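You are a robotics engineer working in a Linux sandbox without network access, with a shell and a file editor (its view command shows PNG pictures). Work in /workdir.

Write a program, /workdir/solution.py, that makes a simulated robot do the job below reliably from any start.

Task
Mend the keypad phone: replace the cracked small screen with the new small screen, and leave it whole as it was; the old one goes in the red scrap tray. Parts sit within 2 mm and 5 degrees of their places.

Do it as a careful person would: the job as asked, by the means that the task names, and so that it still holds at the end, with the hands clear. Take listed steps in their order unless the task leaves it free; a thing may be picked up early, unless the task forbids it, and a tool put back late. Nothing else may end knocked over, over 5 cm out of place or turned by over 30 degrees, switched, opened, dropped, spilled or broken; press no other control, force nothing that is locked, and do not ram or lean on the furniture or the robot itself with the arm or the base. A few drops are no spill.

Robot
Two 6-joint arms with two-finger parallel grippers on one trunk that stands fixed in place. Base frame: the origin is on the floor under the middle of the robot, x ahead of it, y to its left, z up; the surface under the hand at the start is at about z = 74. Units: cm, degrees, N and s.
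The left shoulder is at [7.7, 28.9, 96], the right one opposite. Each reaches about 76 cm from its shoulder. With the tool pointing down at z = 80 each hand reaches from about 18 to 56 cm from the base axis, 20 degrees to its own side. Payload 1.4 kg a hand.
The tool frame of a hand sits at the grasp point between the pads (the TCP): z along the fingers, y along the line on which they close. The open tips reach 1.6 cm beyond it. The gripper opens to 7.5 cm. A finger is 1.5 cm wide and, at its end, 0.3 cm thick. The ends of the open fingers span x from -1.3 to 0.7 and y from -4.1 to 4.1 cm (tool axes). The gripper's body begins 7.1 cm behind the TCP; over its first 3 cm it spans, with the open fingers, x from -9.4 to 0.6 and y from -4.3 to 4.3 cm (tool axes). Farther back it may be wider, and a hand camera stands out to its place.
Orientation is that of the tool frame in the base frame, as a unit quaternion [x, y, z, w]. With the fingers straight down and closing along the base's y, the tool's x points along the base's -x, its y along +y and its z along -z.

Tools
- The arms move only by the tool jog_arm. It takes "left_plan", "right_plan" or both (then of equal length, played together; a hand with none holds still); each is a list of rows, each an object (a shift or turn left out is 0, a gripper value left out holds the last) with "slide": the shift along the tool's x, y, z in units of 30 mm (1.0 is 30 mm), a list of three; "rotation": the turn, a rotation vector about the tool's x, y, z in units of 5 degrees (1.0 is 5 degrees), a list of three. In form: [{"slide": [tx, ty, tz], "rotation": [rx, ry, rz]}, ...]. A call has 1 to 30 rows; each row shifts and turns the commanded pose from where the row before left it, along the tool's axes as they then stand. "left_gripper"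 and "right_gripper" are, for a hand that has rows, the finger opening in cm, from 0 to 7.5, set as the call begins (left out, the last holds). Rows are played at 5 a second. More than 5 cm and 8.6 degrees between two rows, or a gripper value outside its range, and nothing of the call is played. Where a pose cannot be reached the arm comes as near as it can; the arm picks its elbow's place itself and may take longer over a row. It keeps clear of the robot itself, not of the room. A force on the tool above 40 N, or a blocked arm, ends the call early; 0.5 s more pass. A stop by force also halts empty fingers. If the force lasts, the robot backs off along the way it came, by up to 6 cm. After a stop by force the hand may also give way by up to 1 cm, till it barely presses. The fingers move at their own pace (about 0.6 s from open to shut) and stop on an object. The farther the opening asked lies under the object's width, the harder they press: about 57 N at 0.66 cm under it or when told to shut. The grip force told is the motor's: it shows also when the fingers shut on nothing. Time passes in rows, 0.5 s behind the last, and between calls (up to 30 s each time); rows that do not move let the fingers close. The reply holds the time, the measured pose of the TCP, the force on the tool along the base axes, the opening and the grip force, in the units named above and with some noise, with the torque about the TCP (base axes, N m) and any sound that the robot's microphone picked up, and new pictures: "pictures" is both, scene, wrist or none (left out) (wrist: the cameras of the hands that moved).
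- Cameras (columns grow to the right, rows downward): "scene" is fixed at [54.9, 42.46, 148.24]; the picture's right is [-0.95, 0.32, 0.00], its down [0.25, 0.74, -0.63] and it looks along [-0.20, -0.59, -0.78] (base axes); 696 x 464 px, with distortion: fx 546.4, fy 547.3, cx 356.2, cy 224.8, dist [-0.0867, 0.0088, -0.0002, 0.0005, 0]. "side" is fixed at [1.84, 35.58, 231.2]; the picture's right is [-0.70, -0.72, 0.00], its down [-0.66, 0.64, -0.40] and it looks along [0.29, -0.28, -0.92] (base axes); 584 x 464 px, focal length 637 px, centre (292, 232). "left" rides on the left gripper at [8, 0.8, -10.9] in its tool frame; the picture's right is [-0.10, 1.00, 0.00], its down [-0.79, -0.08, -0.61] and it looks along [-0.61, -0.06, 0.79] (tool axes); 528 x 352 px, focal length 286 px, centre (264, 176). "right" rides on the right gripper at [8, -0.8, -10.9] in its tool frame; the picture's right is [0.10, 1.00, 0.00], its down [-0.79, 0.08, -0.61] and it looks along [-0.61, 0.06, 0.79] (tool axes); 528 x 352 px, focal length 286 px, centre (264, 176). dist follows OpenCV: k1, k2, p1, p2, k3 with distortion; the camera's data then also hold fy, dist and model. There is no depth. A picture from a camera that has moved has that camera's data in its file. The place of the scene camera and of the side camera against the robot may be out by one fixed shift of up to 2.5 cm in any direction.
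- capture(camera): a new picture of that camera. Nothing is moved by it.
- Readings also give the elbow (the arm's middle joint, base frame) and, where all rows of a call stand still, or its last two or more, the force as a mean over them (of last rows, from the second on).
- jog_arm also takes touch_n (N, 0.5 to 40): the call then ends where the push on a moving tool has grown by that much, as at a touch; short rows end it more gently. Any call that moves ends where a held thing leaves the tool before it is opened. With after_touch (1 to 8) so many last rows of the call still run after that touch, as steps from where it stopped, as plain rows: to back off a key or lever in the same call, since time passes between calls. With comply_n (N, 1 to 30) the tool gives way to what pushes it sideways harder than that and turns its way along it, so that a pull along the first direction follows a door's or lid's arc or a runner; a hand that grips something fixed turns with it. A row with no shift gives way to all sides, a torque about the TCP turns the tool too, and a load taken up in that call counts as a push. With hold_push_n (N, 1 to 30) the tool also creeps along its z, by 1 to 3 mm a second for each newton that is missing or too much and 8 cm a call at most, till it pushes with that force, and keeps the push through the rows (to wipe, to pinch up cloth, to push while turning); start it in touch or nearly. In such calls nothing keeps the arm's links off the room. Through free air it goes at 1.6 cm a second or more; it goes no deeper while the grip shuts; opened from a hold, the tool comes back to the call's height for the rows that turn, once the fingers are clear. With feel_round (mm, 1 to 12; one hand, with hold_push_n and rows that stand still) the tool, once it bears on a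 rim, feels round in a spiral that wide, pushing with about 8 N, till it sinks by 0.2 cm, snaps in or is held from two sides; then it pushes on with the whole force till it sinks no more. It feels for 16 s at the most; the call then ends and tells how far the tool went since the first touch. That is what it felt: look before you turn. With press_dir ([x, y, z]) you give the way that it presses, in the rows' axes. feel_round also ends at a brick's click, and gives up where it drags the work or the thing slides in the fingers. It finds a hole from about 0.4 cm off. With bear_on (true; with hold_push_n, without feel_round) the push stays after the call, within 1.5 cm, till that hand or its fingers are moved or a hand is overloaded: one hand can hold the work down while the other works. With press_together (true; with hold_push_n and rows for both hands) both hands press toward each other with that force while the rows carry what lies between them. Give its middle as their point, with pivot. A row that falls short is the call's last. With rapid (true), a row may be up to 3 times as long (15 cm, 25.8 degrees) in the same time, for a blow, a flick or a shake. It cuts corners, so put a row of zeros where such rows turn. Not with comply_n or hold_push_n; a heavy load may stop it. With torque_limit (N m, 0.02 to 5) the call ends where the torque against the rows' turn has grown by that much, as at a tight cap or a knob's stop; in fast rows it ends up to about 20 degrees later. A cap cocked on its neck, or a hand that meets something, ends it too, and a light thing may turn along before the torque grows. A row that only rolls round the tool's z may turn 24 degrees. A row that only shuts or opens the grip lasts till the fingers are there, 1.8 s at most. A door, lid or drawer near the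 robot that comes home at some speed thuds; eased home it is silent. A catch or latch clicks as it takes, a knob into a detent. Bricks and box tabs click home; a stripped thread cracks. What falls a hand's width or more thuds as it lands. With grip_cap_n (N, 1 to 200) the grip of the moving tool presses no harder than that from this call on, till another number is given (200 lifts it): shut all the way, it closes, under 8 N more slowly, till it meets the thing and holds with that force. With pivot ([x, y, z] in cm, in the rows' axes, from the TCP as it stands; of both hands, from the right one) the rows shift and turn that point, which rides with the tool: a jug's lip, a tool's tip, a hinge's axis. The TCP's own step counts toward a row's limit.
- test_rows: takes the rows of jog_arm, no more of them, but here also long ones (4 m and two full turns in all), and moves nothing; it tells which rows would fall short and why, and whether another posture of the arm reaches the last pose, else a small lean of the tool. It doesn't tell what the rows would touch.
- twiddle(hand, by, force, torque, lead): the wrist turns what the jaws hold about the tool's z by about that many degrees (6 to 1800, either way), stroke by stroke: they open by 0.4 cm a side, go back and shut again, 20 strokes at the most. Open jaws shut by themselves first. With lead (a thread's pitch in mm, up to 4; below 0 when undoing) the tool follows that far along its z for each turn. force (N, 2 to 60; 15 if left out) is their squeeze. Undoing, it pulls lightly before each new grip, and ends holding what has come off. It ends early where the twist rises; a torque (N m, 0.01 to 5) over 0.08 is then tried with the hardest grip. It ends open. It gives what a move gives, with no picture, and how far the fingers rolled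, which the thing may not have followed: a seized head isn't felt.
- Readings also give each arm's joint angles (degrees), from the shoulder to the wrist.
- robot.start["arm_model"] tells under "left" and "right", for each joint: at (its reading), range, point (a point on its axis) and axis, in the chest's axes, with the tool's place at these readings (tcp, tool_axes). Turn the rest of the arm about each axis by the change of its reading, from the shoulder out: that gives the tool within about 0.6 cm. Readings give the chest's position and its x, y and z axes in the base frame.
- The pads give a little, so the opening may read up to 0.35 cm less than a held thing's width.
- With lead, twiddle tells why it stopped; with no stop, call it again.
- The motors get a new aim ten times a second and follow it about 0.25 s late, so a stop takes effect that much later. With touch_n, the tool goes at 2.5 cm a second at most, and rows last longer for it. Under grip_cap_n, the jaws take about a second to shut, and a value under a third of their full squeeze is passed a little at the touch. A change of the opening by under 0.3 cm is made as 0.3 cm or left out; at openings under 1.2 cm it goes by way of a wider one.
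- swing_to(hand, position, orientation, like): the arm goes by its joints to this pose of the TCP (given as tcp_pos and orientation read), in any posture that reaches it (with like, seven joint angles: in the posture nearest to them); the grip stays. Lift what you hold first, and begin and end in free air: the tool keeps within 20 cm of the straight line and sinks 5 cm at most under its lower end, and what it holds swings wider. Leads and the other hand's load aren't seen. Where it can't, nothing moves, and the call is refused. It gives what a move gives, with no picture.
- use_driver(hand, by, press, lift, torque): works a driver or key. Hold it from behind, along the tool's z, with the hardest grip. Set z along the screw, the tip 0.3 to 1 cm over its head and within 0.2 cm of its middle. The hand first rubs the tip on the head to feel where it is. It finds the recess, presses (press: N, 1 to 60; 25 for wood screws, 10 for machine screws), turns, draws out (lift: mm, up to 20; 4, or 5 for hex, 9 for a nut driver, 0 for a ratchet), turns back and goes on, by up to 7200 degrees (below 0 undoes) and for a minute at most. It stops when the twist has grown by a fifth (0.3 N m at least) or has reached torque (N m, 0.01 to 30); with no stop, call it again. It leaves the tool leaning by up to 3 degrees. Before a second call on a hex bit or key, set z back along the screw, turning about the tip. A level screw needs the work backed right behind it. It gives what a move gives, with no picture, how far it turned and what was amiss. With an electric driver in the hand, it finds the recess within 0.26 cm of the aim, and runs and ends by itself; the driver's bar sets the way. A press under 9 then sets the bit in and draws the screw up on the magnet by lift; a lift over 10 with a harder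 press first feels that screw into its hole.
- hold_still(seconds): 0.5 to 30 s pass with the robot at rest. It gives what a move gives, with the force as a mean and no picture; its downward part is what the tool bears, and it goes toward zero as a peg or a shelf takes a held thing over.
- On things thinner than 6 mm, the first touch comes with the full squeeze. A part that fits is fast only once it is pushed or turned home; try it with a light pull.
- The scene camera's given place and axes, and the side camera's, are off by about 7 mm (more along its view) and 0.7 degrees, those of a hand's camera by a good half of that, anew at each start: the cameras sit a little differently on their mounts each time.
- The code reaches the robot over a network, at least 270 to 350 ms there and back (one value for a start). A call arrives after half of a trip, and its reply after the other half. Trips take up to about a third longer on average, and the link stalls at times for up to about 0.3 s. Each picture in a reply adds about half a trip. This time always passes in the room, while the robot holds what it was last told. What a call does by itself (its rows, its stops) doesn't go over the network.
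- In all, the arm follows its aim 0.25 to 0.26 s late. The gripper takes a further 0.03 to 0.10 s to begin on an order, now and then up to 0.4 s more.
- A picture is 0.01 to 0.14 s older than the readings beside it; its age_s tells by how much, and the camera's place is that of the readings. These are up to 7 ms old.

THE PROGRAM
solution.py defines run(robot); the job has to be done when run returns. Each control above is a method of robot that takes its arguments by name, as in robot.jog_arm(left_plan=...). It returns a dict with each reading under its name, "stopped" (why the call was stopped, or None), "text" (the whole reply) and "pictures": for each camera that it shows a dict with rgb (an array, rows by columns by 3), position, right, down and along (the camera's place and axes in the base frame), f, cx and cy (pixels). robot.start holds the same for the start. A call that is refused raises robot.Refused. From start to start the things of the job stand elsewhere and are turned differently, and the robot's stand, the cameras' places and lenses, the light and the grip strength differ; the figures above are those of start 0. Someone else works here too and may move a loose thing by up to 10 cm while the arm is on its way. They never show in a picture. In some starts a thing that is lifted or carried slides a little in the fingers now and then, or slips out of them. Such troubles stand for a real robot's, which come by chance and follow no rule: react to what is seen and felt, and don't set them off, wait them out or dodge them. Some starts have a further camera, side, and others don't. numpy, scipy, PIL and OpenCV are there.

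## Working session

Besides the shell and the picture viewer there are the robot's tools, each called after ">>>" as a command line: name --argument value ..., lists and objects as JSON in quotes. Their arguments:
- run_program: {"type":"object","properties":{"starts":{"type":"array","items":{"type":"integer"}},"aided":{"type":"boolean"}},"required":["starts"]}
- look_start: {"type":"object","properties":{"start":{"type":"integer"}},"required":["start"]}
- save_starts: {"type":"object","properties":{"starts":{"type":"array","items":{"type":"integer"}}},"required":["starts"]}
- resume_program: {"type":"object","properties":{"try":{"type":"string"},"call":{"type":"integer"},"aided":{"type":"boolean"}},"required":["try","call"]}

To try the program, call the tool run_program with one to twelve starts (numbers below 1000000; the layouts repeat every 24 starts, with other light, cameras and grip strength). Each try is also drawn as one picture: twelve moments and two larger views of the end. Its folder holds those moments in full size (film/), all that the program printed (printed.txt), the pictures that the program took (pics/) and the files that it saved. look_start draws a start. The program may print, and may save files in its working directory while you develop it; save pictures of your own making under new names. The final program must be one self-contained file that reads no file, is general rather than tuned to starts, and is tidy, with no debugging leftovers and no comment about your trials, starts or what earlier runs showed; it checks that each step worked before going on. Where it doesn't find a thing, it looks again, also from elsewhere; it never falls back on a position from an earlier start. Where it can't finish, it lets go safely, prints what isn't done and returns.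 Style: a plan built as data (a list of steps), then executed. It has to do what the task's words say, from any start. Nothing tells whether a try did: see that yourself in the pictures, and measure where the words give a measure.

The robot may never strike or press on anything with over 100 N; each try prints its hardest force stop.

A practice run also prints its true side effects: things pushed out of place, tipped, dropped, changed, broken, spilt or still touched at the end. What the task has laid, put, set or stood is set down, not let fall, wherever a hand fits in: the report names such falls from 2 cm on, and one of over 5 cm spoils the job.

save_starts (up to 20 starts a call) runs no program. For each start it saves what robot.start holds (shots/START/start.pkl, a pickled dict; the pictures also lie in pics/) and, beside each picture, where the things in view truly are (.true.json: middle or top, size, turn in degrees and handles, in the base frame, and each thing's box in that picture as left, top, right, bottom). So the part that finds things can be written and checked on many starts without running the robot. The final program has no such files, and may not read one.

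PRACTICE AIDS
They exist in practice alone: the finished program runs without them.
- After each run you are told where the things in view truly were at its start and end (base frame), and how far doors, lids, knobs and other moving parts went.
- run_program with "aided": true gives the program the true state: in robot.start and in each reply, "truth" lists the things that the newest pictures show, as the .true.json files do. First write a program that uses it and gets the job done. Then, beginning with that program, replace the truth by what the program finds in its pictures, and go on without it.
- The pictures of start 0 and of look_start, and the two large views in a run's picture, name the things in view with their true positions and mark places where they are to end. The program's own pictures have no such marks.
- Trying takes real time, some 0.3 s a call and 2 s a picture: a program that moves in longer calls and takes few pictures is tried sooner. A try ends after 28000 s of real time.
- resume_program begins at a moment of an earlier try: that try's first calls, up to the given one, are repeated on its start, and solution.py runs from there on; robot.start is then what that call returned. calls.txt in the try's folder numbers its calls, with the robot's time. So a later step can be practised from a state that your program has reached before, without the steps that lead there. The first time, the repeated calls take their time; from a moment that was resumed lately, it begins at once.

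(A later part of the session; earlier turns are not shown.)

```bash
cd /workdir; ls; cat mk.sh; wc -l src/*; cat src/c_hand.py
```

```text
__pycache__
dev
final.py
final_v034.py
lay.py
mk.sh
pics
runs
shots
solution.py
src
src_v034
src_v040
src_v045
start0
#!/bin/sh
cd /workdir
cat src/a_geom.py src/b_vision.py src/c_hand.py src/d_models.py src/e_job.py > final.py
cat final.py "$@" > solution.py
python -m py_compile solution.py
  103 src/a_geom.py
  249 src/b_vision.py
  194 src/c_hand.py
   79 src/d_models.py
  554 src/e_job.py
 1179 total
# ---------------------------------------------------------------- one arm with its camera

# The corners of one finger's outline and of the palm behind it, in the tool's frame with the gripper shut.
FINGER = [(0.513, 1.359, -2.6), (0.513, 0.739, -1.124), (0.513, 0.261, 1.543),
          (0.513, -0.012, 1.543), (-0.779, -0.015, 1.543), (-3.767, 0.107, -2.0)]
PALM = [(-3.0, 0.1, -7.0), (0.5, 4.5, -7.0), (0.5, 3.2, -5.2)]
PITCH = 23.0
# The "tip" frame lies between the fingertips' lowest corners. It is level, with x ahead, when the
# tool leans outward by PITCH, which is what lets the arms reach the phone with a bent elbow.
TIP = pose((FINGER[3][0], 0, FINGER[3][2]), (turn("y", -PITCH) @ np.diag([-1.0, 1.0, -1.0])).T)
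CAMERA_BACK = np.array([12.0, 0, -11.0])  # in the tool's frame
# What has to be kept clear of the robot itself.
BODY_CORNER = 16.5, 86.0  # the camera stays ahead of this x or over this z,
SHOULDER_RADIUS = 7.5  # and this far from the shoulder;
NEAREST = 21.5  # the TCP stays ahead of this x
OPEN, FULL_SQUEEZE = 7.5, 200
STILL = {"slide": [0, 0, 0]}


def jaw(corners, side, width):
    """These corners on one of the two jaws, at this opening."""
    return (np.array(corners) + [0, width / 2, 0]) * [1, side, 1]


def fingers_model(width):
    model = Model(pitch=0.1)
    for side in (-1, 1):
        corners = jaw(FINGER, side, width)
        outwards = (0, side, 0), (0, side, 0), (1, 0, 0), (0, -side, 0), (0, -side, 0)
        for a, b, outward, spare in zip(corners, corners[1:], outwards, (0.08, 0.1, 0.4, 0.18, 0.05)):
            model.line(a + spare * (b - a), b - spare * (b - a), outward, DARK)
    return model


class Trouble(Exception):
    """An action did not have the result that it should have had."""


class Hand:
    """Moves a hand by true poses. Its readings are corrected by a Kalman filter over six joint
    errors and a shift of the base, which learns from the things that the hand's camera sees."""

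    def __init__(self, robot, side):
        self.robot, self.side, self.chain = robot, side, Chain(robot.start, side)
        self.sign = 1 if side == "left" else -1
        self.q = self.chain.home
        self.errors, self.doubt = np.zeros(9), spread(2, 2, 3, 3, 1.2, 1.2, 2.5, 2.5, 0.3)
        self.note(robot.start)
        self.command = self.read
        self.calibrate(View(robot.start["pictures"][side]))

    def calibrate(self, view):
        """Find where the camera truly sits, from the fingers in its picture."""
        model, stated = fingers_model(self.width), inv(view.stated) @ self.read
        T = stated.copy()
        T[:3, 3] = view.scan(model, stated, 22, scales=(0.94, 0.97, 1, 1.03, 1.06))[:3, 3]
        doubt = spread(0.5, 0.5, 0.5, 0.15, 0.15, 0.15)
        T = view.refine(model, T, stated, doubt, reaches=(10, 8, 6, 4, 3, 2, 2))[0]
        self.mount, self.stated_tool = inv(T), stated

    def note(self, reply):
        """Take over a reply's readings. The joints' errors grow less certain as they move."""
        side = self.side
        self.reply, self.width = reply, reply[side + "_width"]
        self.read = pose(reply[side + "_tcp_pos"], Rotation.from_quat(reply[side + "_orientation"]).as_matrix())
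        q = self.chain.inverse(self.read, self.q)
        if q is not None:
            travel = np.abs(q - self.q)
            slack = np.minimum(travel, [0.12, 0.04, 0.04, 0.04, 0.06, 0.06]) + 0.01 * travel + 0.01
            self.doubt, self.q = self.doubt + spread(*slack, 0, 0, 0), q

    def tool(self):
        return pose(self.errors[6:]) @ self.chain.forward(self.q + self.errors[:6])[0]

    def tip(self):
        return self.tool() @ TIP

    def camera(self):
        return self.tool() @ self.mount

    def joints_for(self, tip):
        """The joint readings at which the tip has this pose; None if the arm cannot take it with ease."""
        q = self.chain.inverse(pose(-self.errors[6:]) @ tip @ inv(TIP), self.q + self.errors[:6])
        if q is None:
            return None
        q, (low, high) = q - self.errors[:6], self.chain.limits.T
        tool = self.chain.forward(q)[0]
        camera = apply(tool, CAMERA_BACK)
        clear = (tool[0, 3] > NEAREST and (camera[::2] > BODY_CORNER).any()
                 and norm(camera - self.chain.points[0]) > SHOULDER_RADIUS)
        return q if clear and 20 < q[2] < 165 and ((low + 2 < q) & (q < high - 2)).all() else None

    def ease(self, *tips):
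        """The least elbow bend over these poses; 0 if one is out of reach."""
        return min(0 if q is None else q[2] for q in map(self.joints_for, tips))

    def bearing(self, place):
        """The direction of a place from the shoulder."""
        x, y = place[:2, 3] - self.errors[6:8] - self.chain.points[0, :2]
        return np.degrees(np.arctan2(y, x))

    def viewpoint(self, place, height):
        """A pose from which this place shows above the fingers in the picture; None if there is none.
        A place close to the robot is seen more steeply, and a distant one from farther back."""
        centre = flat(*place[:3, 3], np.clip(self.bearing(place), -50, 50))
        poses = (centre @ pose(R=turn("y", lean)) @ flat(4.1 - 0.9 * height - back, 0, height)
                 for lean, back in ((0, 0), (18, 0), (32, 0), (0, 3), (0, 6), (0, 9)))
        return next((T for T in poses if self.ease(T) > 40), None)

    def rows_to(self, tip, step):
        """Rows from the commanded pose to this one. They start and end gently, or the soft arm would swing."""
        goal = self.chain.forward(self.joints_for(tip))[0]
        shift, swing = goal[:3, 3] - self.command[:3, 3], to_vector(inv(self.command) @ goal)[3:]
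        count = int(np.ceil(max(norm(shift) / step, norm(swing) / 5, 1e-6)))
        marks, rows = (1 - np.cos(np.linspace(0, np.pi, count + 1))) / 2, []
        for done, share in zip(marks, np.diff(marks)):
            axes = self.command[:3, :3] @ Rotation.from_rotvec(swing * done, degrees=True).as_matrix()
            rows.append({"slide": list(axes.T @ shift * share / 3), "rotation": list(swing * share / 5)})
        self.command = goal
        return rows

    def play(self, rows, grip=None, **options):
        """Play rows; tells why they ended early, if they did."""
        if grip is not None:
            options[self.side + "_gripper"] = float(grip)
        for first in range(0, len(rows), 30):
            try:
                self.note(self.robot.jog_arm(**{self.side + "_plan": rows[first:first + 30]}, **options))
                ended = self.reply["stopped"] or "out of reach" in self.reply["text"] and "out of reach"
            except self.robot.Refused as refusal:
                ended = str(refusal)
            if ended or "hold_push_n" in options:
                self.command = self.read
            if ended:
                return ended
        return None

    def go(self, *tips, step=2.0, pressing=False, **options):
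        """Move the tip through these poses, by about `step` a row. In free air, the arm's
        falling short of its command is learnt and made up for in the next move."""
        if not self.ease(*tips):
            raise Trouble(f"the {self.side} hand cannot reach there")
        ended = self.play([row for tip in tips for row in self.rows_to(tip, step)], **options)
        short = to_vector(inv(self.command) @ self.read)
        if not pressing:
            self.command = self.command @ to_pose(short * (0.4 if norm(short[:3]) < 0.5 else 1.0))
        if ended and "robot's body" in self.reply["text"]:  # step away, or the next move would be cut short too
            self.play([{"slide": list(self.read[:3, :3].T @ (1.0, 0, 0.3))}])
            self.command = self.read
        if ended and not ("touch_n" in options and "as was asked" in ended):
            raise Trouble(f"the {self.side} hand was stopped: {ended}")

    def travel(self, tip, height, **options):
        """Go to a pose with the tip no lower than `height` while it moves across."""
        self.go(*(up(height - T[2, 3]) @ T for T in (self.tip(), tip) if T[2, 3] < height), tip, **options)

    def grip(self, width, **options):
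        self.play([STILL] * (7 if width == 0 else 3), grip=width, **options)

    def look(self):
        """A picture taken with the arm at rest, and with the gripper masked out."""
        for _ in range(4):
            view = View(self.robot.capture(camera=self.side)["pictures"][self.side])
            if norm((view.stated @ self.stated_tool - self.read)[:3, 3]) < 0.15:
                break
            self.play([STILL] * 3)
        for side in (-1, 1):
            corners = apply(inv(self.mount), jaw(FINGER + PALM, side, self.width))
            cv2.fillPoly(view.masked, [view.pixels(corners).round().astype(np.int32)], 1)
        view.masked[int(view.pixels(apply(inv(self.mount), np.array([0.5, 0, -5.5])))[1]):] = 1
        view.masked = cv2.dilate(view.masked, np.ones((7, 7), np.uint8))
        return view

    def sight(self, view, model, place, doubt, others, scan):
        """Fit a thing that is believed to lie at `place`. Returns its new place and the share of
        its edges that were met; a good fit also corrects the readings."""
        J = np.c_[self.chain.forward(self.q + self.errors[:6], place[:3, 3] - self.errors[6:])[1], np.eye(6, 3)]
        effect = -np.vstack([place[:3, :3].T @ J[:3], place[:3, :3].T @ J[3:]])
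        total = effect @ self.doubt @ effect.T + doubt
        expected = inv(self.camera()) @ place
        T, left, share = view.refine(model, expected, expected, total, others)
        if share < SURE_FIT:
            guesses = [expected @ flat(lengthwise, 0, 0) for lengthwise in (-0.4, 0.4)]
            guesses.append(view.scan(model, expected, *scan, others=others))
            searched = max((view.refine(model, guess, expected, total, others) for guess in guesses), key=quality)
            if quality(searched) > share + 0.1 * (share > GOOD_FIT):
                T, left, share = searched
        if share > GOOD_FIT:
            gain = self.doubt @ effect.T @ inv(total)
            self.errors = self.errors + gain @ to_vector(inv(expected) @ T)
            self.doubt = self.doubt - gain @ (total - left) @ gain.T
        return self.camera() @ T, share
```

```bash
cd /workdir; cat src/e_job.py
```

```text
# ---------------------------------------------------------------- the job

GOOD_FIT, CLEAR_FIT, SURE_FIT = 0.55, 0.7, 0.85  # shares of a model's edges that are met in a picture
# How far a thing may be from where it is expected.
JUST_SEEN = spread(0.03, 0.03, 0.01, 0.03, 0.03, 0.1)
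NEAR_SEAT = spread(0.2, 0.2, 0.2, 2, 2, 2)
LEFT_THERE = spread(1, 1, 0.03, 0.05, 0.05, 3)
ANYWHERE = spread(2, 2, 1, 8, 8, 8)
HELD_FAST = spread(0.06, 0.04, 0.06, 0.2, 0.6, 0.2)
HAS_SLID = spread(0.5, 0.1, 0.5, 3, 8, 3)
# Searches round an expected pose: how many pixels aside, with which turns, and at which scales.
YAWS, SCALES = (-8, -4, 0, 4, 8), (0.88, 0.94, 1, 1.06, 1.12)
SMALL_SCAN = 8, [(0, 0, 0)], [1]
WIDE_SCAN = 36, [(0, 0, yaw) for yaw in YAWS], SCALES
TILT_SCAN = 36, [(*lean, yaw) for lean in ((0, 0), (-15, 0), (15, 0), (0, -12), (0, 12)) for yaw in YAWS], SCALES
CLEAR_RANGE = 32  # from farther off, one part is too easily taken for another
LOOKOUTS = (50, 12), (50, 30), (37, 4), (39, 22), (29, 22)  # with these in view, a hand has seen its half of the bench
FREE_HEIGHT = TABLE + 7
AT_EASE = 50  # degrees of elbow bend
TRIES = 8


class Thing:
    """Something on the bench; `levels` are the heights over the bench at which it is sought."""

    def __init__(self, name, model, levels=(0,)):
        self.name, self.model, self.levels = name, model, levels
        self.place, self.seen_by, self.lost = None, None, False
        self.riders, self.twins, self.decoys = [], [], []

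    def shape(self, unsure=None):
        """The thing's model with the parts that sit on it; one whose seating is unsure only hides."""
        model = Model().add(self.model, (0, 0, 0))
        for part in self.riders:
            if part.seated:
                model.add(part.shape(unsure), part.seat[:3, 3], edges=part is not unsure)
        return model

    def top(self):
        """The uppermost part that sits on the thing, or else the thing itself."""
        return next((part.top() for part in reversed(self.riders) if part.seated), self)

    def covers(self, points, margin=0.0):
        return (np.abs(apply(inv(self.place), points)[..., :2]) < self.model.extent() + margin).all(-1)

    def missing(self):
        """Mark the thing as one to look for, and return the trouble to raise."""
        self.lost = True
        return Trouble(f"the {self.name} is not where it was")


class Part(Thing):
    """A part of the phone. `seat` is its pose on its `base`: from `entry` over it the part begins to slide in, and
    `clearance` over it it is free to move across. `grip` is the pose of the fingertips on it, give or take
    `leeway` in height. While a hand is its `holder`, `held` is its pose in that hand's tip frame."""

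    def __init__(self, name, model, base, seat, entry, clearance, grip, leeway, width, squeeze, seated=True):
        super().__init__(name, model, levels=(0, 1.2, 2.5, 3.5))
        self.base, self.seat, self.entry, self.clearance = base, seat, entry, clearance
        self.grip, self.leeway, self.width, self.squeeze = grip, leeway, width, squeeze
        self.seated, self.holder, self.held = seated, None, None
        base.riders.append(self)

    def home(self):
        return self.base.place @ self.seat

    def seat_error(self):
        return to_vector(inv(self.home()) @ self.place)


BOARD = 2.5  # the height of the phone's board over the bench
SCREEN = dict(seat=flat(2.6, 0, BOARD), entry=0.15, clearance=1.0,
              grip=flat(-0.4, 0, 0.24), leeway=0.13, width=3.1, squeeze=35)
CARRIER = dict(seat=up(BOARD), entry=0.25, clearance=1.3,
               grip=flat(-0.8, 0, 0.37), leeway=0.06, width=4.0, squeeze=FULL_SQUEEZE)
KEYPAD = dict(seat=flat(-2.6, 0, 0.6), entry=0.08, clearance=1.6,
              grip=flat(-0.4, 0, 0.46), leeway=0.07, width=3.0, squeeze=30)
COVER = dict(seat=up(BOARD - 0.05), entry=0.4, clearance=1.8,
             grip=flat(-0.4, 0, 0.52), leeway=0.14, width=4.7, squeeze=45)
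STACK = "new", "carrier", "keypad", "cover"  # the mended phone, from its board up


class Job:
    def __init__(self, robot):
        self.hands = [Hand(robot, side) for side in ("left", "right")]
        self.worker, self.active = self.hands[0], list(self.hands)
        self.bare = np.zeros(BENCH.shape[:2], bool)
        self.clamp, self.tray = Thing("phone", clamp_model()), Thing("scrap tray", tray_model())
        old = Part("cracked screen", screen_model(CRACKED_GLASS), self.clamp, **SCREEN)
        new = Part("new screen", screen_model(GOOD_GLASS), self.clamp, **SCREEN, seated=False)
        carrier = Part("carrier", carrier_model(), self.clamp, **CARRIER)
        keypad = Part("keypad", keypad_model(), carrier, **KEYPAD)
        cover = Part("cover", cover_model(), self.clamp, **COVER)
        self.parts = dict(old=old, new=new, carrier=carrier, keypad=keypad, cover=cover)
        old.twins, new.twins = [new], [old]
        new.model.rows = old.model.rows  # what is learnt of one screen's edges holds for both
        self.things = self.clamp, self.tray, *self.parts.values()

    def hands_from(self, first):
        return sorted(self.hands, key=lambda hand: hand is not first)

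    # ---- seeing

    def update_places(self):
        for part in self.parts.values():
            if part.holder:
                part.place = part.holder.tip() @ part.held
            elif part.seated and part.base.place is not None:
                part.place = part.home()

    def fits(self, hand, view, thing, doubt, scan=SMALL_SCAN, unsure=None):
        """Fit a thing in the picture near its known place; returns the share of its edges met, 0 if it is not there."""
        self.update_places()
        held = [(part.shape(), inv(hand.camera()) @ part.place) for part in self.parts.values() if part.holder]
        place, share = hand.sight(view, thing.shape(unsure), thing.place, doubt, held, scan)
        if share <= GOOD_FIT:
            return 0
        thing.place, thing.seen_by = place, hand
        self.update_places()
        return share

    def see(self, hand, view, thing, *args, unsure=None):
        """Fit a thing that has to be there. If it fits only without the part on top of it, that has left its seat."""
        if not self.fits(hand, view, thing, *args, unsure=unsure):
            top = thing.top()
            if top is not thing and not unsure and self.fits(hand, view, thing, *args, unsure=top):
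                top.seated, thing = False, top
            raise thing.missing()

    def see_held(self, hand, part):
        """Measure how the part sits in the fingers, where it may have slid. Returns the picture,
        or None if the part cannot be made out in it."""
        if hand.width < part.width - 1:
            raise Trouble(f"the {part.name} has left the fingers")
        view, model = hand.look(), part.shape()
        expected = inv(hand.mount) @ TIP @ part.held
        fits = [view.refine(model, expected, expected, HELD_FAST, reaches=(4, 3, 2, 2))]
        if quality(fits[0]) < CLEAR_FIT:
            guesses = (view.scan(model, expected @ pose(R=turn("y", pitch)), 24) for pitch in (0, -6, 6, -14, 14))
            fits += [view.refine(model, guess, expected, HAS_SLID) for guess in guesses]
        T, _, share = max(fits, key=lambda fit: quality(fit) + 0.2 * (fit is fits[0] and quality(fit) > GOOD_FIT))
        if share < GOOD_FIT:
            return None
        part.held = inv(TIP) @ hand.mount @ T
        return view

    def may_lie_at(self, thing, points, decoys=()):
        """A thing is not sought where its twin lies, or where something else has been mistaken for it.
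        Nor is a screen sought on the phone while the keypad, which looks much like one, sits in it."""
        taken = [*decoys, *(twin.place for twin in thing.twins if twin.place is not None)]
        free = np.all([norm(points[..., :2] - place[:2, 3], axis=-1) > 4.5 for place in taken], axis=0)
        return free & ~self.clamp.covers(points) if thing.twins and self.parts["carrier"].seated else free

    def spot_in(self, hand, view, thing):
        """Search the whole picture for a thing by its colours; returns a rough place or None."""
        allowed = self.may_lie_at(thing, BENCH, thing.decoys)
        hits = (view.search(hand.camera(), thing.model, TABLE + level, allowed) for level in thing.levels)
        place, score = max(hits, key=quality)
        return place if score > 0.3 else None

    def identify(self, hand, view, thing, framed):
        """Confirm a thing by its edges where its colours show, and measure how it lies.
        At least the share `framed` of it has to be within the picture."""
        before = thing.place, thing.seen_by, hand.errors, hand.doubt
        thing.place, loose = self.spot_in(hand, view, thing), isinstance(thing, Part)
        doubt, scan = (ANYWHERE, TILT_SCAN) if loose else (4 * LEFT_THERE, WIDE_SCAN)
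        near = thing.place is not None and (not loose or norm((thing.place - hand.camera())[:3, 3]) < CLEAR_RANGE)
        least = CLEAR_FIT if near and loose and self.clamp.covers(thing.place[:3, 3], 2) else GOOD_FIT  # amid clutter
        found = (near and self.fits(hand, view, thing, doubt, scan) > least
                 and self.may_lie_at(thing, thing.place[:3, 3])
                 and view.frames(apply(inv(hand.camera()) @ thing.place, thing.model.at)).mean() >= framed)
        if found and loose and tilt_of(thing.place) < 3:
            thing.place = levelled(thing.place, thing.place[2, 3])
            found = self.fits(hand, view, thing, LEFT_THERE + spread(0, 0, 0.5, 0, 0, 0))
        if not found:
            thing.place, thing.seen_by, hand.errors, hand.doubt = before
        return found

    def home_in(self, hand, view, thing):
        """Go up to where a thing's colours show in this picture and identify it, if need be from higher up."""
        for higher, framed in (0, 0.8), (4, 0.8), (6, 0.65):
            rough = view and self.spot_in(hand, view, thing)
            if rough is None:
                return False
            view = self.look_at(hand, rough, 3 + 1.1 * thing.model.extent()[0] + higher)
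            if view and self.identify(hand, view, thing, framed):
                return True
        thing.decoys.append(rough)
        return False

    def find(self, thing, first):
        """Look for a thing: near where it was, then all over the bench, and with either hand."""
        nearby = []
        if thing.place is not None:
            x, y = thing.place[:2, 3]
            nearby = [(x, y, 12), (x - 6, y, 18)]
        for hand in self.hands_from(first):
            stations = nearby + [(x, hand.sign * y, 19) for x, y in LOOKOUTS]
            views = (self.look_at(hand, flat(x, y, TABLE), height) for x, y, height in stations)
            found = any(self.home_in(hand, view, thing) for view in views)
            thing.decoys.clear()
            if found:
                thing.lost = False
                return
        raise Trouble(f"the {thing.name} is not to be seen")

    def locate(self, hand, thing):
        """Each arm's readings err in their own way, so a hand has to have seen for itself what it works on."""
        if thing.seen_by is not hand:
            self.find(thing, hand)

    def look_at(self, hand, target, height, opening=OPEN):
        """A picture from this height over the target, or from as near there as the arm gets."""
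        viewpoint = hand.viewpoint(target, max(height, FREE_HEIGHT - target[2, 3]))
        if viewpoint is None:
            return None
        self.take_turn(hand)
        with suppress(Trouble):
            hand.travel(viewpoint, FREE_HEIGHT, grip=opening)
        return hand.look()

    def map_bench(self, hand, near):
        """Note where the mat is bare around this point."""
        if view := self.look_at(hand, flat(*near, TABLE), 17, opening=1.5):
            like = view.from_above(hand.camera(), MAT, TABLE, np.nan)
            self.bare = np.where(np.isnan(like), self.bare, like > 0.25)

    def free_spot(self, part, near, *ways):
        """The place on the bare mat, closest to `near`, at which each of these hands can take its grip on the part."""
        on_mat = not part.holder and part.place[2, 3] < TABLE + 0.4
        bare = self.bare | on_mat & part.covers(BENCH + (0, 0, TABLE), 1.5)
        for thing in self.things:
            if thing is not part and thing.place is not None:
                bare &= ~thing.covers(BENCH + (0, 0, TABLE), 0.5)
        size = 2 * ((part.model.extent() + (1.0, 2.0)) / CELL).astype(int) + 1
        spots = BENCH[cv2.blur(np.float32(bare), tuple(size[::-1]), borderType=cv2.BORDER_CONSTANT) > 0.99][::7]
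        for x, y, _ in spots[np.argsort(norm(spots[:, :2] - near, axis=1))][:300]:
            places = [flat(x + ahead, y, TABLE) for ahead in (-1, 1)]
            if all(hand.ease(*(places @ grip)) > AT_EASE + 10 for hand, grip in ways):
                return flat(x, y, TABLE)
        raise Trouble(f"there is no free place for the {part.name}")

    # ---- handling

    def take_turn(self, hand):
        """Move the other hand out of the way."""
        for other in self.active:
            if other is not hand:
                other.travel(flat(28, other.sign * 28, TABLE + 20), FREE_HEIGHT)
        self.active = [hand]

    def see_part(self, hand, part, *args, **options):
        """Measure a part that is about to be taken; a seated one is measured by way of the phone."""
        view = hand.look()
        self.see(hand, view, self.clamp if part.seated else part, *args, **options)
        return view

    def reach_round(self, hand, part, grip):
        """Bring the open fingers down on both sides of the part. Returns the last picture."""
        for count in range(8):
            hand.go(up(0.4) @ part.place @ grip, part.place @ grip, step=0.4)
            view = self.see_part(hand, part, JUST_SEEN, unsure=part)
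            miss = (inv(part.place @ grip) @ hand.tip())[:3, 3]
            if (np.abs(miss) < (0.4, 0.25, part.leeway)).all():
                return view
            if count % 2 and miss[2] > (0.3 if count == 1 else part.leeway):
                # A finger stands on a neighbour: ease that away, and come down with a narrower opening.
                if not part.seated:
                    hand.grip(min(part.width + 2.6, OPEN))
                hand.go(up(1.5) @ part.place @ grip, step=0.6)
                hand.go(up(1.2) @ part.place @ grip, grip=part.width + 0.6)
                self.see_part(hand, part, JUST_SEEN)
        raise Trouble(f"the fingers do not get round the {part.name}")

    def pick(self, hand, part, grip):
        """Close the fingers on the part's sides, just over the phone's rim if it sits in it, and lift it."""
        self.locate(hand, self.clamp if part.seated else part)
        self.update_places()
        self.take_turn(hand)
        opening = part.width + 1.1
        hand.travel(up(3.5) @ part.place @ grip, FREE_HEIGHT, grip=opening)
        self.see_part(hand, part, LEFT_THERE + NEAR_SEAT * (tilt_of(part.place) > 2), WIDE_SCAN)
        hand.go(up(1.2) @ part.place @ grip, step=0.6)
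        self.see_part(hand, part, JUST_SEEN)
        for _ in range(5):
            view = self.reach_round(hand, part, grip)
            for shown in [part] if part.twins else part.riders:  # learn how a screen or the keypad looks in its seat
                if part.seated and shown.seated:
                    view.learn(shown.model, inv(hand.camera()) @ shown.place)
            hand.grip(0, grip_cap_n=part.squeeze)
            if abs(hand.width - part.width) < 0.15:
                break
            grip = up(0.04 if hand.width > part.width else -0.04) @ grip
            hand.grip(opening)
        else:
            raise Trouble(f"the fingers get no hold of the {part.name}")
        start, seated = hand.tip(), part.seated
        part.holder, part.held, part.seated = hand, inv(start) @ part.place, False
        hand.go(up(part.clearance) @ start, step=0.4, pressing=True)
        if (hand.tip() - start)[2, 3] < 0.45 * part.clearance:  # the fingers have caught what lies under it too
            hand.go(start, step=0.4, pressing=True)
            self.let_go(hand, part, 0, 1.1)
            part.seated, part.grip = seated, up(part.leeway / 2) @ part.grip
            raise Trouble(f"the {part.name} does not come free")
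        self.see_held(hand, part)

    def carry(self, hand, part, goal):
        """Take the held part across, just high enough to clear the phone, to a pose."""
        tip = goal @ inv(part.held)
        hand.travel(tip, TABLE + BOARD + part.clearance + (tip - goal)[2, 3])
        return self.see_held(hand, part)

    def let_go(self, hand, part, relief, gap):
        """Take the push off the part, open the fingers by `gap`, and lift them clear."""
        hand.go(up(relief) @ hand.tip(), pressing=True)
        part.place, part.holder = hand.tip() @ part.held, None
        hand.grip(part.width + gap)
        with suppress(Trouble):  # the robot may stop here, taking the part that stays behind for a lost one
            hand.go(up(1.0) @ hand.tip(), step=0.8)
        hand.go(up(2.5) @ hand.tip(), step=0.8)

    def set_down(self, hand, part, spot):
        """Lower the held part till it touches, let go, and see where it has come to lie."""
        if not hand.ease(spot @ inv(part.held), up(3) @ spot @ inv(part.held)):
            part.held = inv(part.grip)
        self.carry(hand, part, up(1.5) @ spot)
        for touch in 4, 6, 9:  # the joints' friction may be mistaken for a light touch
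            hand.go(up(-0.9) @ spot @ inv(part.held), step=0.2, pressing=True, touch_n=touch)
            self.see_held(hand, part)
            self.update_places()
            if part.place[2, 3] < spot[2, 3] + 0.5:
                break
        if part.place[2, 3] > spot[2, 3] + 1.1:
            self.bare &= ~part.covers(BENCH + (0, 0, TABLE))
            raise Trouble(f"something is in the way of the {part.name}")
        self.let_go(hand, part, 0.15, 1.0)
        part.place = levelled(part.place, spot[2, 3])
        self.see(hand, hand.look(), part, LEFT_THERE + spread(0, 0, 0.1, 0, 0, 0), WIDE_SCAN)

    def fetch(self, hand, part):
        """Get a part into this hand. If it lies out of easy reach, it is first moved to the middle
        of the bench, with the other hand or with a steeper or flatter grip."""

        def ease(way):
            helper, grip = way
            return min(helper.ease(part.place @ grip, up(3.5) @ part.place @ grip), AT_EASE)

        self.update_places()
        grips = [part.grip @ pose(R=turn("y", lean)) for lean in (0, 22, -15, 30)]
        ways = [(helper, grip) for grip in grips for helper in self.hands_from(hand)]
        helper, grip = (self.worker, part.grip) if part.seated else max(ways, key=ease)
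        if helper is not hand or not np.allclose(grip, part.grip):
            near = (36, 0) if helper is not hand else (36, hand.sign * 12)
            self.map_bench(helper, near)
            spot = self.free_spot(part, near, (hand, part.grip), (helper, grip))
            self.pick(helper, part, grip)
            self.set_down(helper, part, spot)
        self.pick(hand, part, part.grip)

    def insert(self, hand, part):
        """Line the held part up over its seat, press it in, and try again a little aside if it catches on a rim."""

        def measure(view, *args, **options):
            if view is None:
                raise Trouble(f"the {part.name} has turned in the fingers")
            self.see(hand, view, self.clamp, *args, **options)
            return part.seat_error()

        def move(offset, unsure=None, **options):
            hand.go(part.home() @ offset @ inv(part.held), **options)
            return measure(self.see_held(hand, part), JUST_SEEN, unsure=unsure)

        def press(aside, depth):
            return move(flat(aside, 0, -depth), unsure=part.base, step=0.12, pressing=True)

        beside = flat(-1, 5.5 * hand.sign, part.clearance)
        measure(self.carry(hand, part, part.home() @ beside), LEFT_THERE, WIDE_SCAN)
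        move(up(part.clearance), step=0.8)
        for count, aside in enumerate((0, 0, -0.08, 0.08, 0, -0.14, 0.14, 0)):
            inside = part.entry * (0.5 + 0.05 * count)
            for _ in range(6):
                miss = move(flat(aside, 0, part.entry + 0.25), step=0.3)
                if norm(miss[:2] - (aside, 0)) < 0.07 and abs(miss[5]) < 0.7:
                    break
            miss = press(aside, 0.25)
            if miss[2] >= inside and norm(miss[:2]) < 0.12:
                miss = press(aside, 0.55)
            if miss[2] < inside:
                return
        raise Trouble(f"the {part.name} does not go into its seat")

    def check_seat(self, hand, part, height):
        """See that the part sits in its place, no more than `height` too high."""
        view = hand.look()
        self.see(hand, view, self.clamp, JUST_SEEN, unsure=part)
        part.seated = False
        self.see(hand, view, part, NEAR_SEAT)
        miss = part.seat_error()
        part.seated = bool(norm(miss[:2]) < 0.15 and miss[2] < part.entry * 0.6 and norm(miss[3:]) < 2.5)
        if not part.seated or miss[2] > height:
            raise Trouble(f"the {part.name} does not sit right")

    def regroup(self):
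        """After a trouble: empty the hands, and look for what has been lost sight of."""
        self.update_places()
        for part in self.parts.values():
            if hand := part.holder:
                hand.play([STILL] * 4)
                if hand.width < part.width - 1:
                    part.holder, part.lost, part.top().lost = None, True, True
                else:
                    self.set_down(hand, part, self.free_spot(part, (36, hand.sign * 8), (hand, part.grip)))
        self.rescue_keypad()
        for thing in self.things:
            if thing.lost:
                self.find(thing, self.active[0])

    def rescue_keypad(self):
        """The keypad lies loosely in the carrier's frame. If the carrier has fallen, or is not to be seen with the
        keypad in it, the keypad is no longer trusted to sit there: it is laid aside, to be fitted by itself."""
        keypad, carrier = self.parts["keypad"], self.parts["carrier"]
        if carrier.lost and keypad.seated and not keypad.lost:
            with suppress(Trouble):
                self.find(carrier, self.active[0])
        if keypad.lost or keypad.seated and carrier.lost:
            keypad.seated, keypad.lost = False, True
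            self.find(keypad, self.active[0])
            if carrier.lost:
                carrier.place = keypad.place @ inv(keypad.seat)
        if not keypad.seated:
            self.put_aside("keypad")

    def retire(self):
        """Put down what is still held, and take both hands clear."""
        for part in self.parts.values():
            if hand := part.holder:
                hand.play(hand.rows_to(up(-4) @ hand.tip(), 0.2) if hand.ease(up(-4) @ hand.tip()) else [], touch_n=4)
                hand.grip(part.width + 1.2)
        with suppress(Trouble):
            self.take_turn(None)

    # ---- the steps of the plan; each does what is still to be done of it

    def survey(self):
        """Find the things, and give the work on the phone to the hand that reaches it better."""
        ease = {}
        for hand, thing in zip(self.hands, (self.parts["new"], self.tray)):
            self.find(self.clamp, hand)
            ease[hand] = hand.ease(self.parts["new"].home())
            self.find(thing, hand)
        self.worker = max(ease, key=ease.get)

    def put_aside(self, name):
        """Take a part off the phone and lay it on the mat."""
        part, near = self.parts[name], (36, self.worker.sign * 14)
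        if part.seated or part.base.covers(part.place[:3, 3], 3.0):
            self.locate(self.worker, self.clamp)
            self.map_bench(self.worker, near)
            spot = self.free_spot(part, near, (self.worker, part.grip))
            self.fetch(self.worker, part)
            self.set_down(self.worker, part, spot)

    def scrap(self, name):
        """Lay a part in the scrap tray."""
        part, tray = self.parts[name], self.tray

        def over_tray(hand, height):
            return flat(*tray.place[:2, 3], TABLE + height, np.clip(hand.bearing(tray.place), -45, 45))

        if part.seated or not tray.covers(part.place[:3, 3], -3.0):
            hand = max(self.hands_from(self.worker), key=lambda hand: min(hand.ease(over_tray(hand, 3.5)), AT_EASE))
            self.locate(hand, tray)
            self.fetch(hand, part)
            view = self.carry(hand, part, over_tray(hand, 3.5)) or hand.look()
            if not (self.fits(hand, view, tray, LEFT_THERE, WIDE_SCAN) or self.identify(hand, view, tray, 0.4)):
                raise tray.missing()
            self.set_down(hand, part, over_tray(hand, 0.4))
        if not tray.covers(part.place[:3, 3], -3.0):
            raise Trouble(f"the {part.name} is not in the {tray.name}")

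    def recheck_scrap(self, name):
        """Look at the tray afresh, and put the part back in it if it has been moved out."""
        for thing in self.tray, self.parts[name]:
            self.find(thing, self.tray.seen_by)
        self.scrap(name)

    def fit(self, name):
        """Put a part in its seat in the phone, and before it any that has come off from under it."""
        hand = self.worker
        for part in map(self.parts.get, STACK[:STACK.index(name) + 1]):
            if not part.seated:
                self.locate(hand, self.clamp)
                self.fetch(hand, part)
                self.insert(hand, part)
                self.let_go(hand, part, 0.05, 0.5)
                part.seated = True
                self.check_seat(hand, part, part.entry)

    def snap_shut(self, name):
        """Press the part home with shut fingers, on the bridge between its windows, and see that it is flush."""
        part, hand = self.parts[name], self.worker
        self.fit(name)
        bridge = flat(0.15, 0, 1.1)
        self.take_turn(hand)
        hand.travel(up(2.5) @ part.home() @ bridge, FREE_HEIGHT, grip=0)
        hand.grip(0)
        self.see(hand, hand.look(), self.clamp, LEFT_THERE, WIDE_SCAN, unsure=part)
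        for lift in 0.8, 0.3:
            hand.go(up(lift) @ part.home() @ bridge, step=0.4)
            self.see(hand, hand.look(), self.clamp, JUST_SEEN, unsure=part)
        for push in 18, 22, 26, 30:
            hand.play([STILL] * 5, hold_push_n=push, press_dir=list(hand.tool()[:3, :3].T @ (0, 0, -1.0)))
            if "snap" in hand.reply["text"]:
                break
        for lift in 2.5, 2.0:
            hand.go(up(lift) @ part.home() @ bridge, step=0.6)
        hand.grip(OPEN)
        self.check_seat(hand, part, 0.06)


PLAN = [
    ("find the phone, the scrap tray and the new screen", Job.survey),
    ("take the cover off", Job.put_aside, "cover"),
    ("take the carrier off with the keypad on it", Job.put_aside, "carrier"),
    ("put the cracked screen in the scrap tray", Job.scrap, "old"),
    ("fit the new screen", Job.fit, "new"),
    ("put the carrier back", Job.fit, "carrier"),
    ("put the keypad back if it has come off the carrier", Job.fit, "keypad"),
    ("put the cover back", Job.fit, "cover"),
    ("press the cover home", Job.snap_shut, "cover"),
    ("see that the cracked screen is still in the scrap tray", Job.recheck_scrap, "old"),
]


def attempt(job, title, step, *arguments):
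    """Do one step of the plan, regrouping after each trouble; tells whether it got done."""
    for _ in range(TRIES):
        try:
            job.regroup()
            step(job, *arguments)
            return True
        except Trouble as trouble:
            print(f"{title}: {trouble}")
    return False


def run(robot):
    job, steps = Job(robot), list(PLAN)
    while steps and attempt(job, *steps[0]):
        steps.pop(0)
    job.retire()
    print("Not done: " + "; ".join(title for title, *_ in steps) if steps else "The phone is mended.")
```

```bash
cd /workdir; cat dev/near.py; cat dev/nearlay.py; cat dev/drop.py; cat src/a_geom.py
```

```text
import pickle,numpy as np
G={};exec(open('final.py').read(),G);globals().update(G)
st=pickle.load(open('shots/0/start.pkl','rb'))
class R: start=st
h=Hand(R,'left')
print('elbow for grips (0,22,-15,30) / view pitch at heights 7,9.2,13.2,15.2,18')
for y in (-10,-5,0,5,10,15,20,25,30):
    s='%3d '%y
    for x in (24,26,28,31,34,37,40):
        p=flat(x,y,74)
        e=[h.ease(p@flat(-.4,0,.3)@pose(R=turn('y',l)),up(3.5)@p@flat(-.4,0,.3)@pose(R=turn('y',l))) for l in (0,22,-15,30)]
        v=[h.viewpoint(p,k) for k in (7,9.2,13.2,15.2,18)]
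        s+=' '.join('%3d'%k for k in e)+'/'+''.join('-' if k is None else str(int(tilt_of(k)//10)) for k in v)+' |'
    print(s)
# dev only: after a part has been laid aside, the hand moves it close to the robot and forgets that it did
plain_aside = Job.put_aside
MOVED = {}
def put_aside(j, name):
    plain_aside(j, name)
    hand = j.worker
    rng = np.random.default_rng(zlib.crc32(hand.robot.start['pictures']['left']['rgb'].tobytes()))
    which = ('cover', 'carrier', 'carrier')[rng.integers(2) + 1 - (hand.side == 'left') * 0]
    if name == which and name not in MOVED:
        MOVED[name] = 1
        part = j.parts[name]
        was = part.place.copy()
        grip = part.grip @ pose(R=turn('y', 30))
        for x in np.arange(25.0 + rng.random() * 2, 33, 0.5):
            spot = flat(x, was[1, 3] + rng.uniform(-3, 3), TABLE, rng.uniform(-15, 15))
            if hand.ease(spot @ grip, up(3.5) @ spot @ grip): break
        say('STAGE', name, 'from', was[:2, 3], 'to', spot[:2, 3])
        print('staged', name, spot[:2, 3].round(1))
        j.pick(hand, part, grip)
        j.set_down(hand, part, spot)
        part.place = was
Job.put_aside = put_aside
PLAN[:] = [(t, put_aside if s.__name__ == 'put_aside' else s, *a) for t, s, *a in PLAN]
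# dev only: lets the carrier fall on the way, to exercise the recovery
RNG = []
plain_carry = Job.carry
SEEN = []
def carry(j, hand, part, goal):
    if not RNG:
        RNG.append(np.random.default_rng(zlib.crc32(hand.robot.start['pictures']['left']['rgb'].tobytes()) + SALT))
        RNG.append(1 + RNG[0].integers(2))
    if part.name == 'carrier':
        SEEN.append(1)
        if len(SEEN) == RNG[1]:
            tip, here = goal @ inv(part.held), hand.tip()
            f = RNG[0].uniform(0.2, 0.8)
            height = TABLE + BOARD + part.clearance + (tip - goal)[2, 3]
            def at(f):
                T = here @ to_pose(f * to_vector(inv(here) @ tip)); T[2, 3] = height
                return T
            hand.travel(at(f), height)
            try: hand.go(at(f + 0.35), step=2.5, grip=part.width + 0.8)
            except Trouble: pass
            hand.play([STILL] * 5, grip=0)
            say('INJECTED DROP', part.name, len(SEEN), '%.2f' % f, hand.width)
            print('injected drop', len(SEEN), '%.2f' % f)
            raise Trouble('dropped')
    return plain_carry(j, hand, part, goal)
Job.carry = carry
SALT = 0
"""Replace the cracked screen of a keypad phone; PLAN, at the end, lists the steps.

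Each thing is found by its colours in a hand camera's picture, and measured by fitting an outline model to its edges.
The arms' readings are too rough for this work, so every grip and every insertion is lined up by sight.
"""

from contextlib import suppress

import cv2
import numpy as np
from numpy.linalg import inv, norm
from scipy.ndimage import gaussian_filter1d
from scipy.spatial.transform import Rotation

# ---------------------------------------------------------------- geometry (cm, degrees)


def turn(axis, degrees):
    return Rotation.from_euler(axis, degrees, degrees=True).as_matrix()


def pose(p=(0, 0, 0), R=np.eye(3)):
    T = np.eye(4)
    T[:3, :3], T[:3, 3] = R, p
    return T


def flat(x, y, z, yaw=0.0):
    """A level pose."""
    return pose((x, y, z), turn("z", yaw))


def up(height):
    return pose((0, 0, height))


def yaw_of(T):
    return np.degrees(np.arctan2(T[1, 0], T[0, 0]))


def tilt_of(T):
    return np.degrees(np.arccos(min(T[2, 2], 1.0)))


def levelled(T, z):
    return flat(T[0, 3], T[1, 3], z, yaw_of(T))


def apply(T, points):
    return points @ T[:3, :3].T + T[:3, 3]


def to_pose(v):
    """The pose of a shift and a rotation vector."""
    return pose(v[:3], Rotation.from_rotvec(v[3:], degrees=True).as_matrix())


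def to_vector(T):
    return np.r_[T[:3, 3], Rotation.from_matrix(T[:3, :3]).as_rotvec(degrees=True)]


def spread(*sigmas):
    return np.diag(np.square(sigmas))


class Chain:
    """Forward and inverse kinematics of one arm, from the robot's own arm model."""

    def __init__(self, start, side):
        model = start["arm_model"][side]
        used = norm(model["axis"], axis=1) > 0.5
        chest = pose(start["chest position"], Rotation.from_matrix(np.transpose(start["chest axes"])).as_matrix())
        axes = np.array(model["axis"])[used] @ chest[:3, :3].T
        self.axes = axes / norm(axes, axis=1, keepdims=True)
        self.points = apply(chest, np.array(model["point"])[used])
        self.home, self.limits = np.array(model["at"])[used], np.array(model["range"])[used]
        self.tool = chest @ pose(model["tcp"], Rotation.from_matrix(np.transpose(model["tool_axes"])).as_matrix())

    def forward(self, q, about=None):
        """The tool pose, and the joints' effect on the point `about` (the TCP if left out)."""
        T, axes, points = np.eye(4), [], []
        turns = Rotation.from_rotvec(self.axes * (q - self.home)[:, None], degrees=True).as_matrix()
        for axis, point, R in zip(self.axes, self.points, turns):
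            axes.append(T[:3, :3] @ axis)
            points.append(apply(T, point))
            T = T @ pose(point - R @ point, R)
        T = T @ self.tool
        arms = (T[:3, 3] if about is None else about) - np.array(points)
        return T, np.vstack([np.radians(np.cross(axes, arms)).T, np.transpose(axes)])

    def inverse(self, goal, q):
        """Joint angles for a tool pose, found from q on; None if there are none."""
        for _ in range(50):
            T, J = self.forward(q)
            error = np.r_[goal[:3, 3] - T[:3, 3], to_vector(goal @ inv(T))[3:]]
            if np.abs(error).max() < 1e-3:
                return q
            step = np.linalg.solve(J.T @ J + 1e-5 * np.eye(6), J.T @ error)
            q = q + step * min(1.0, 15 / np.abs(step).max())
            q[2] = max(q[2], 16.0)
        return None
```

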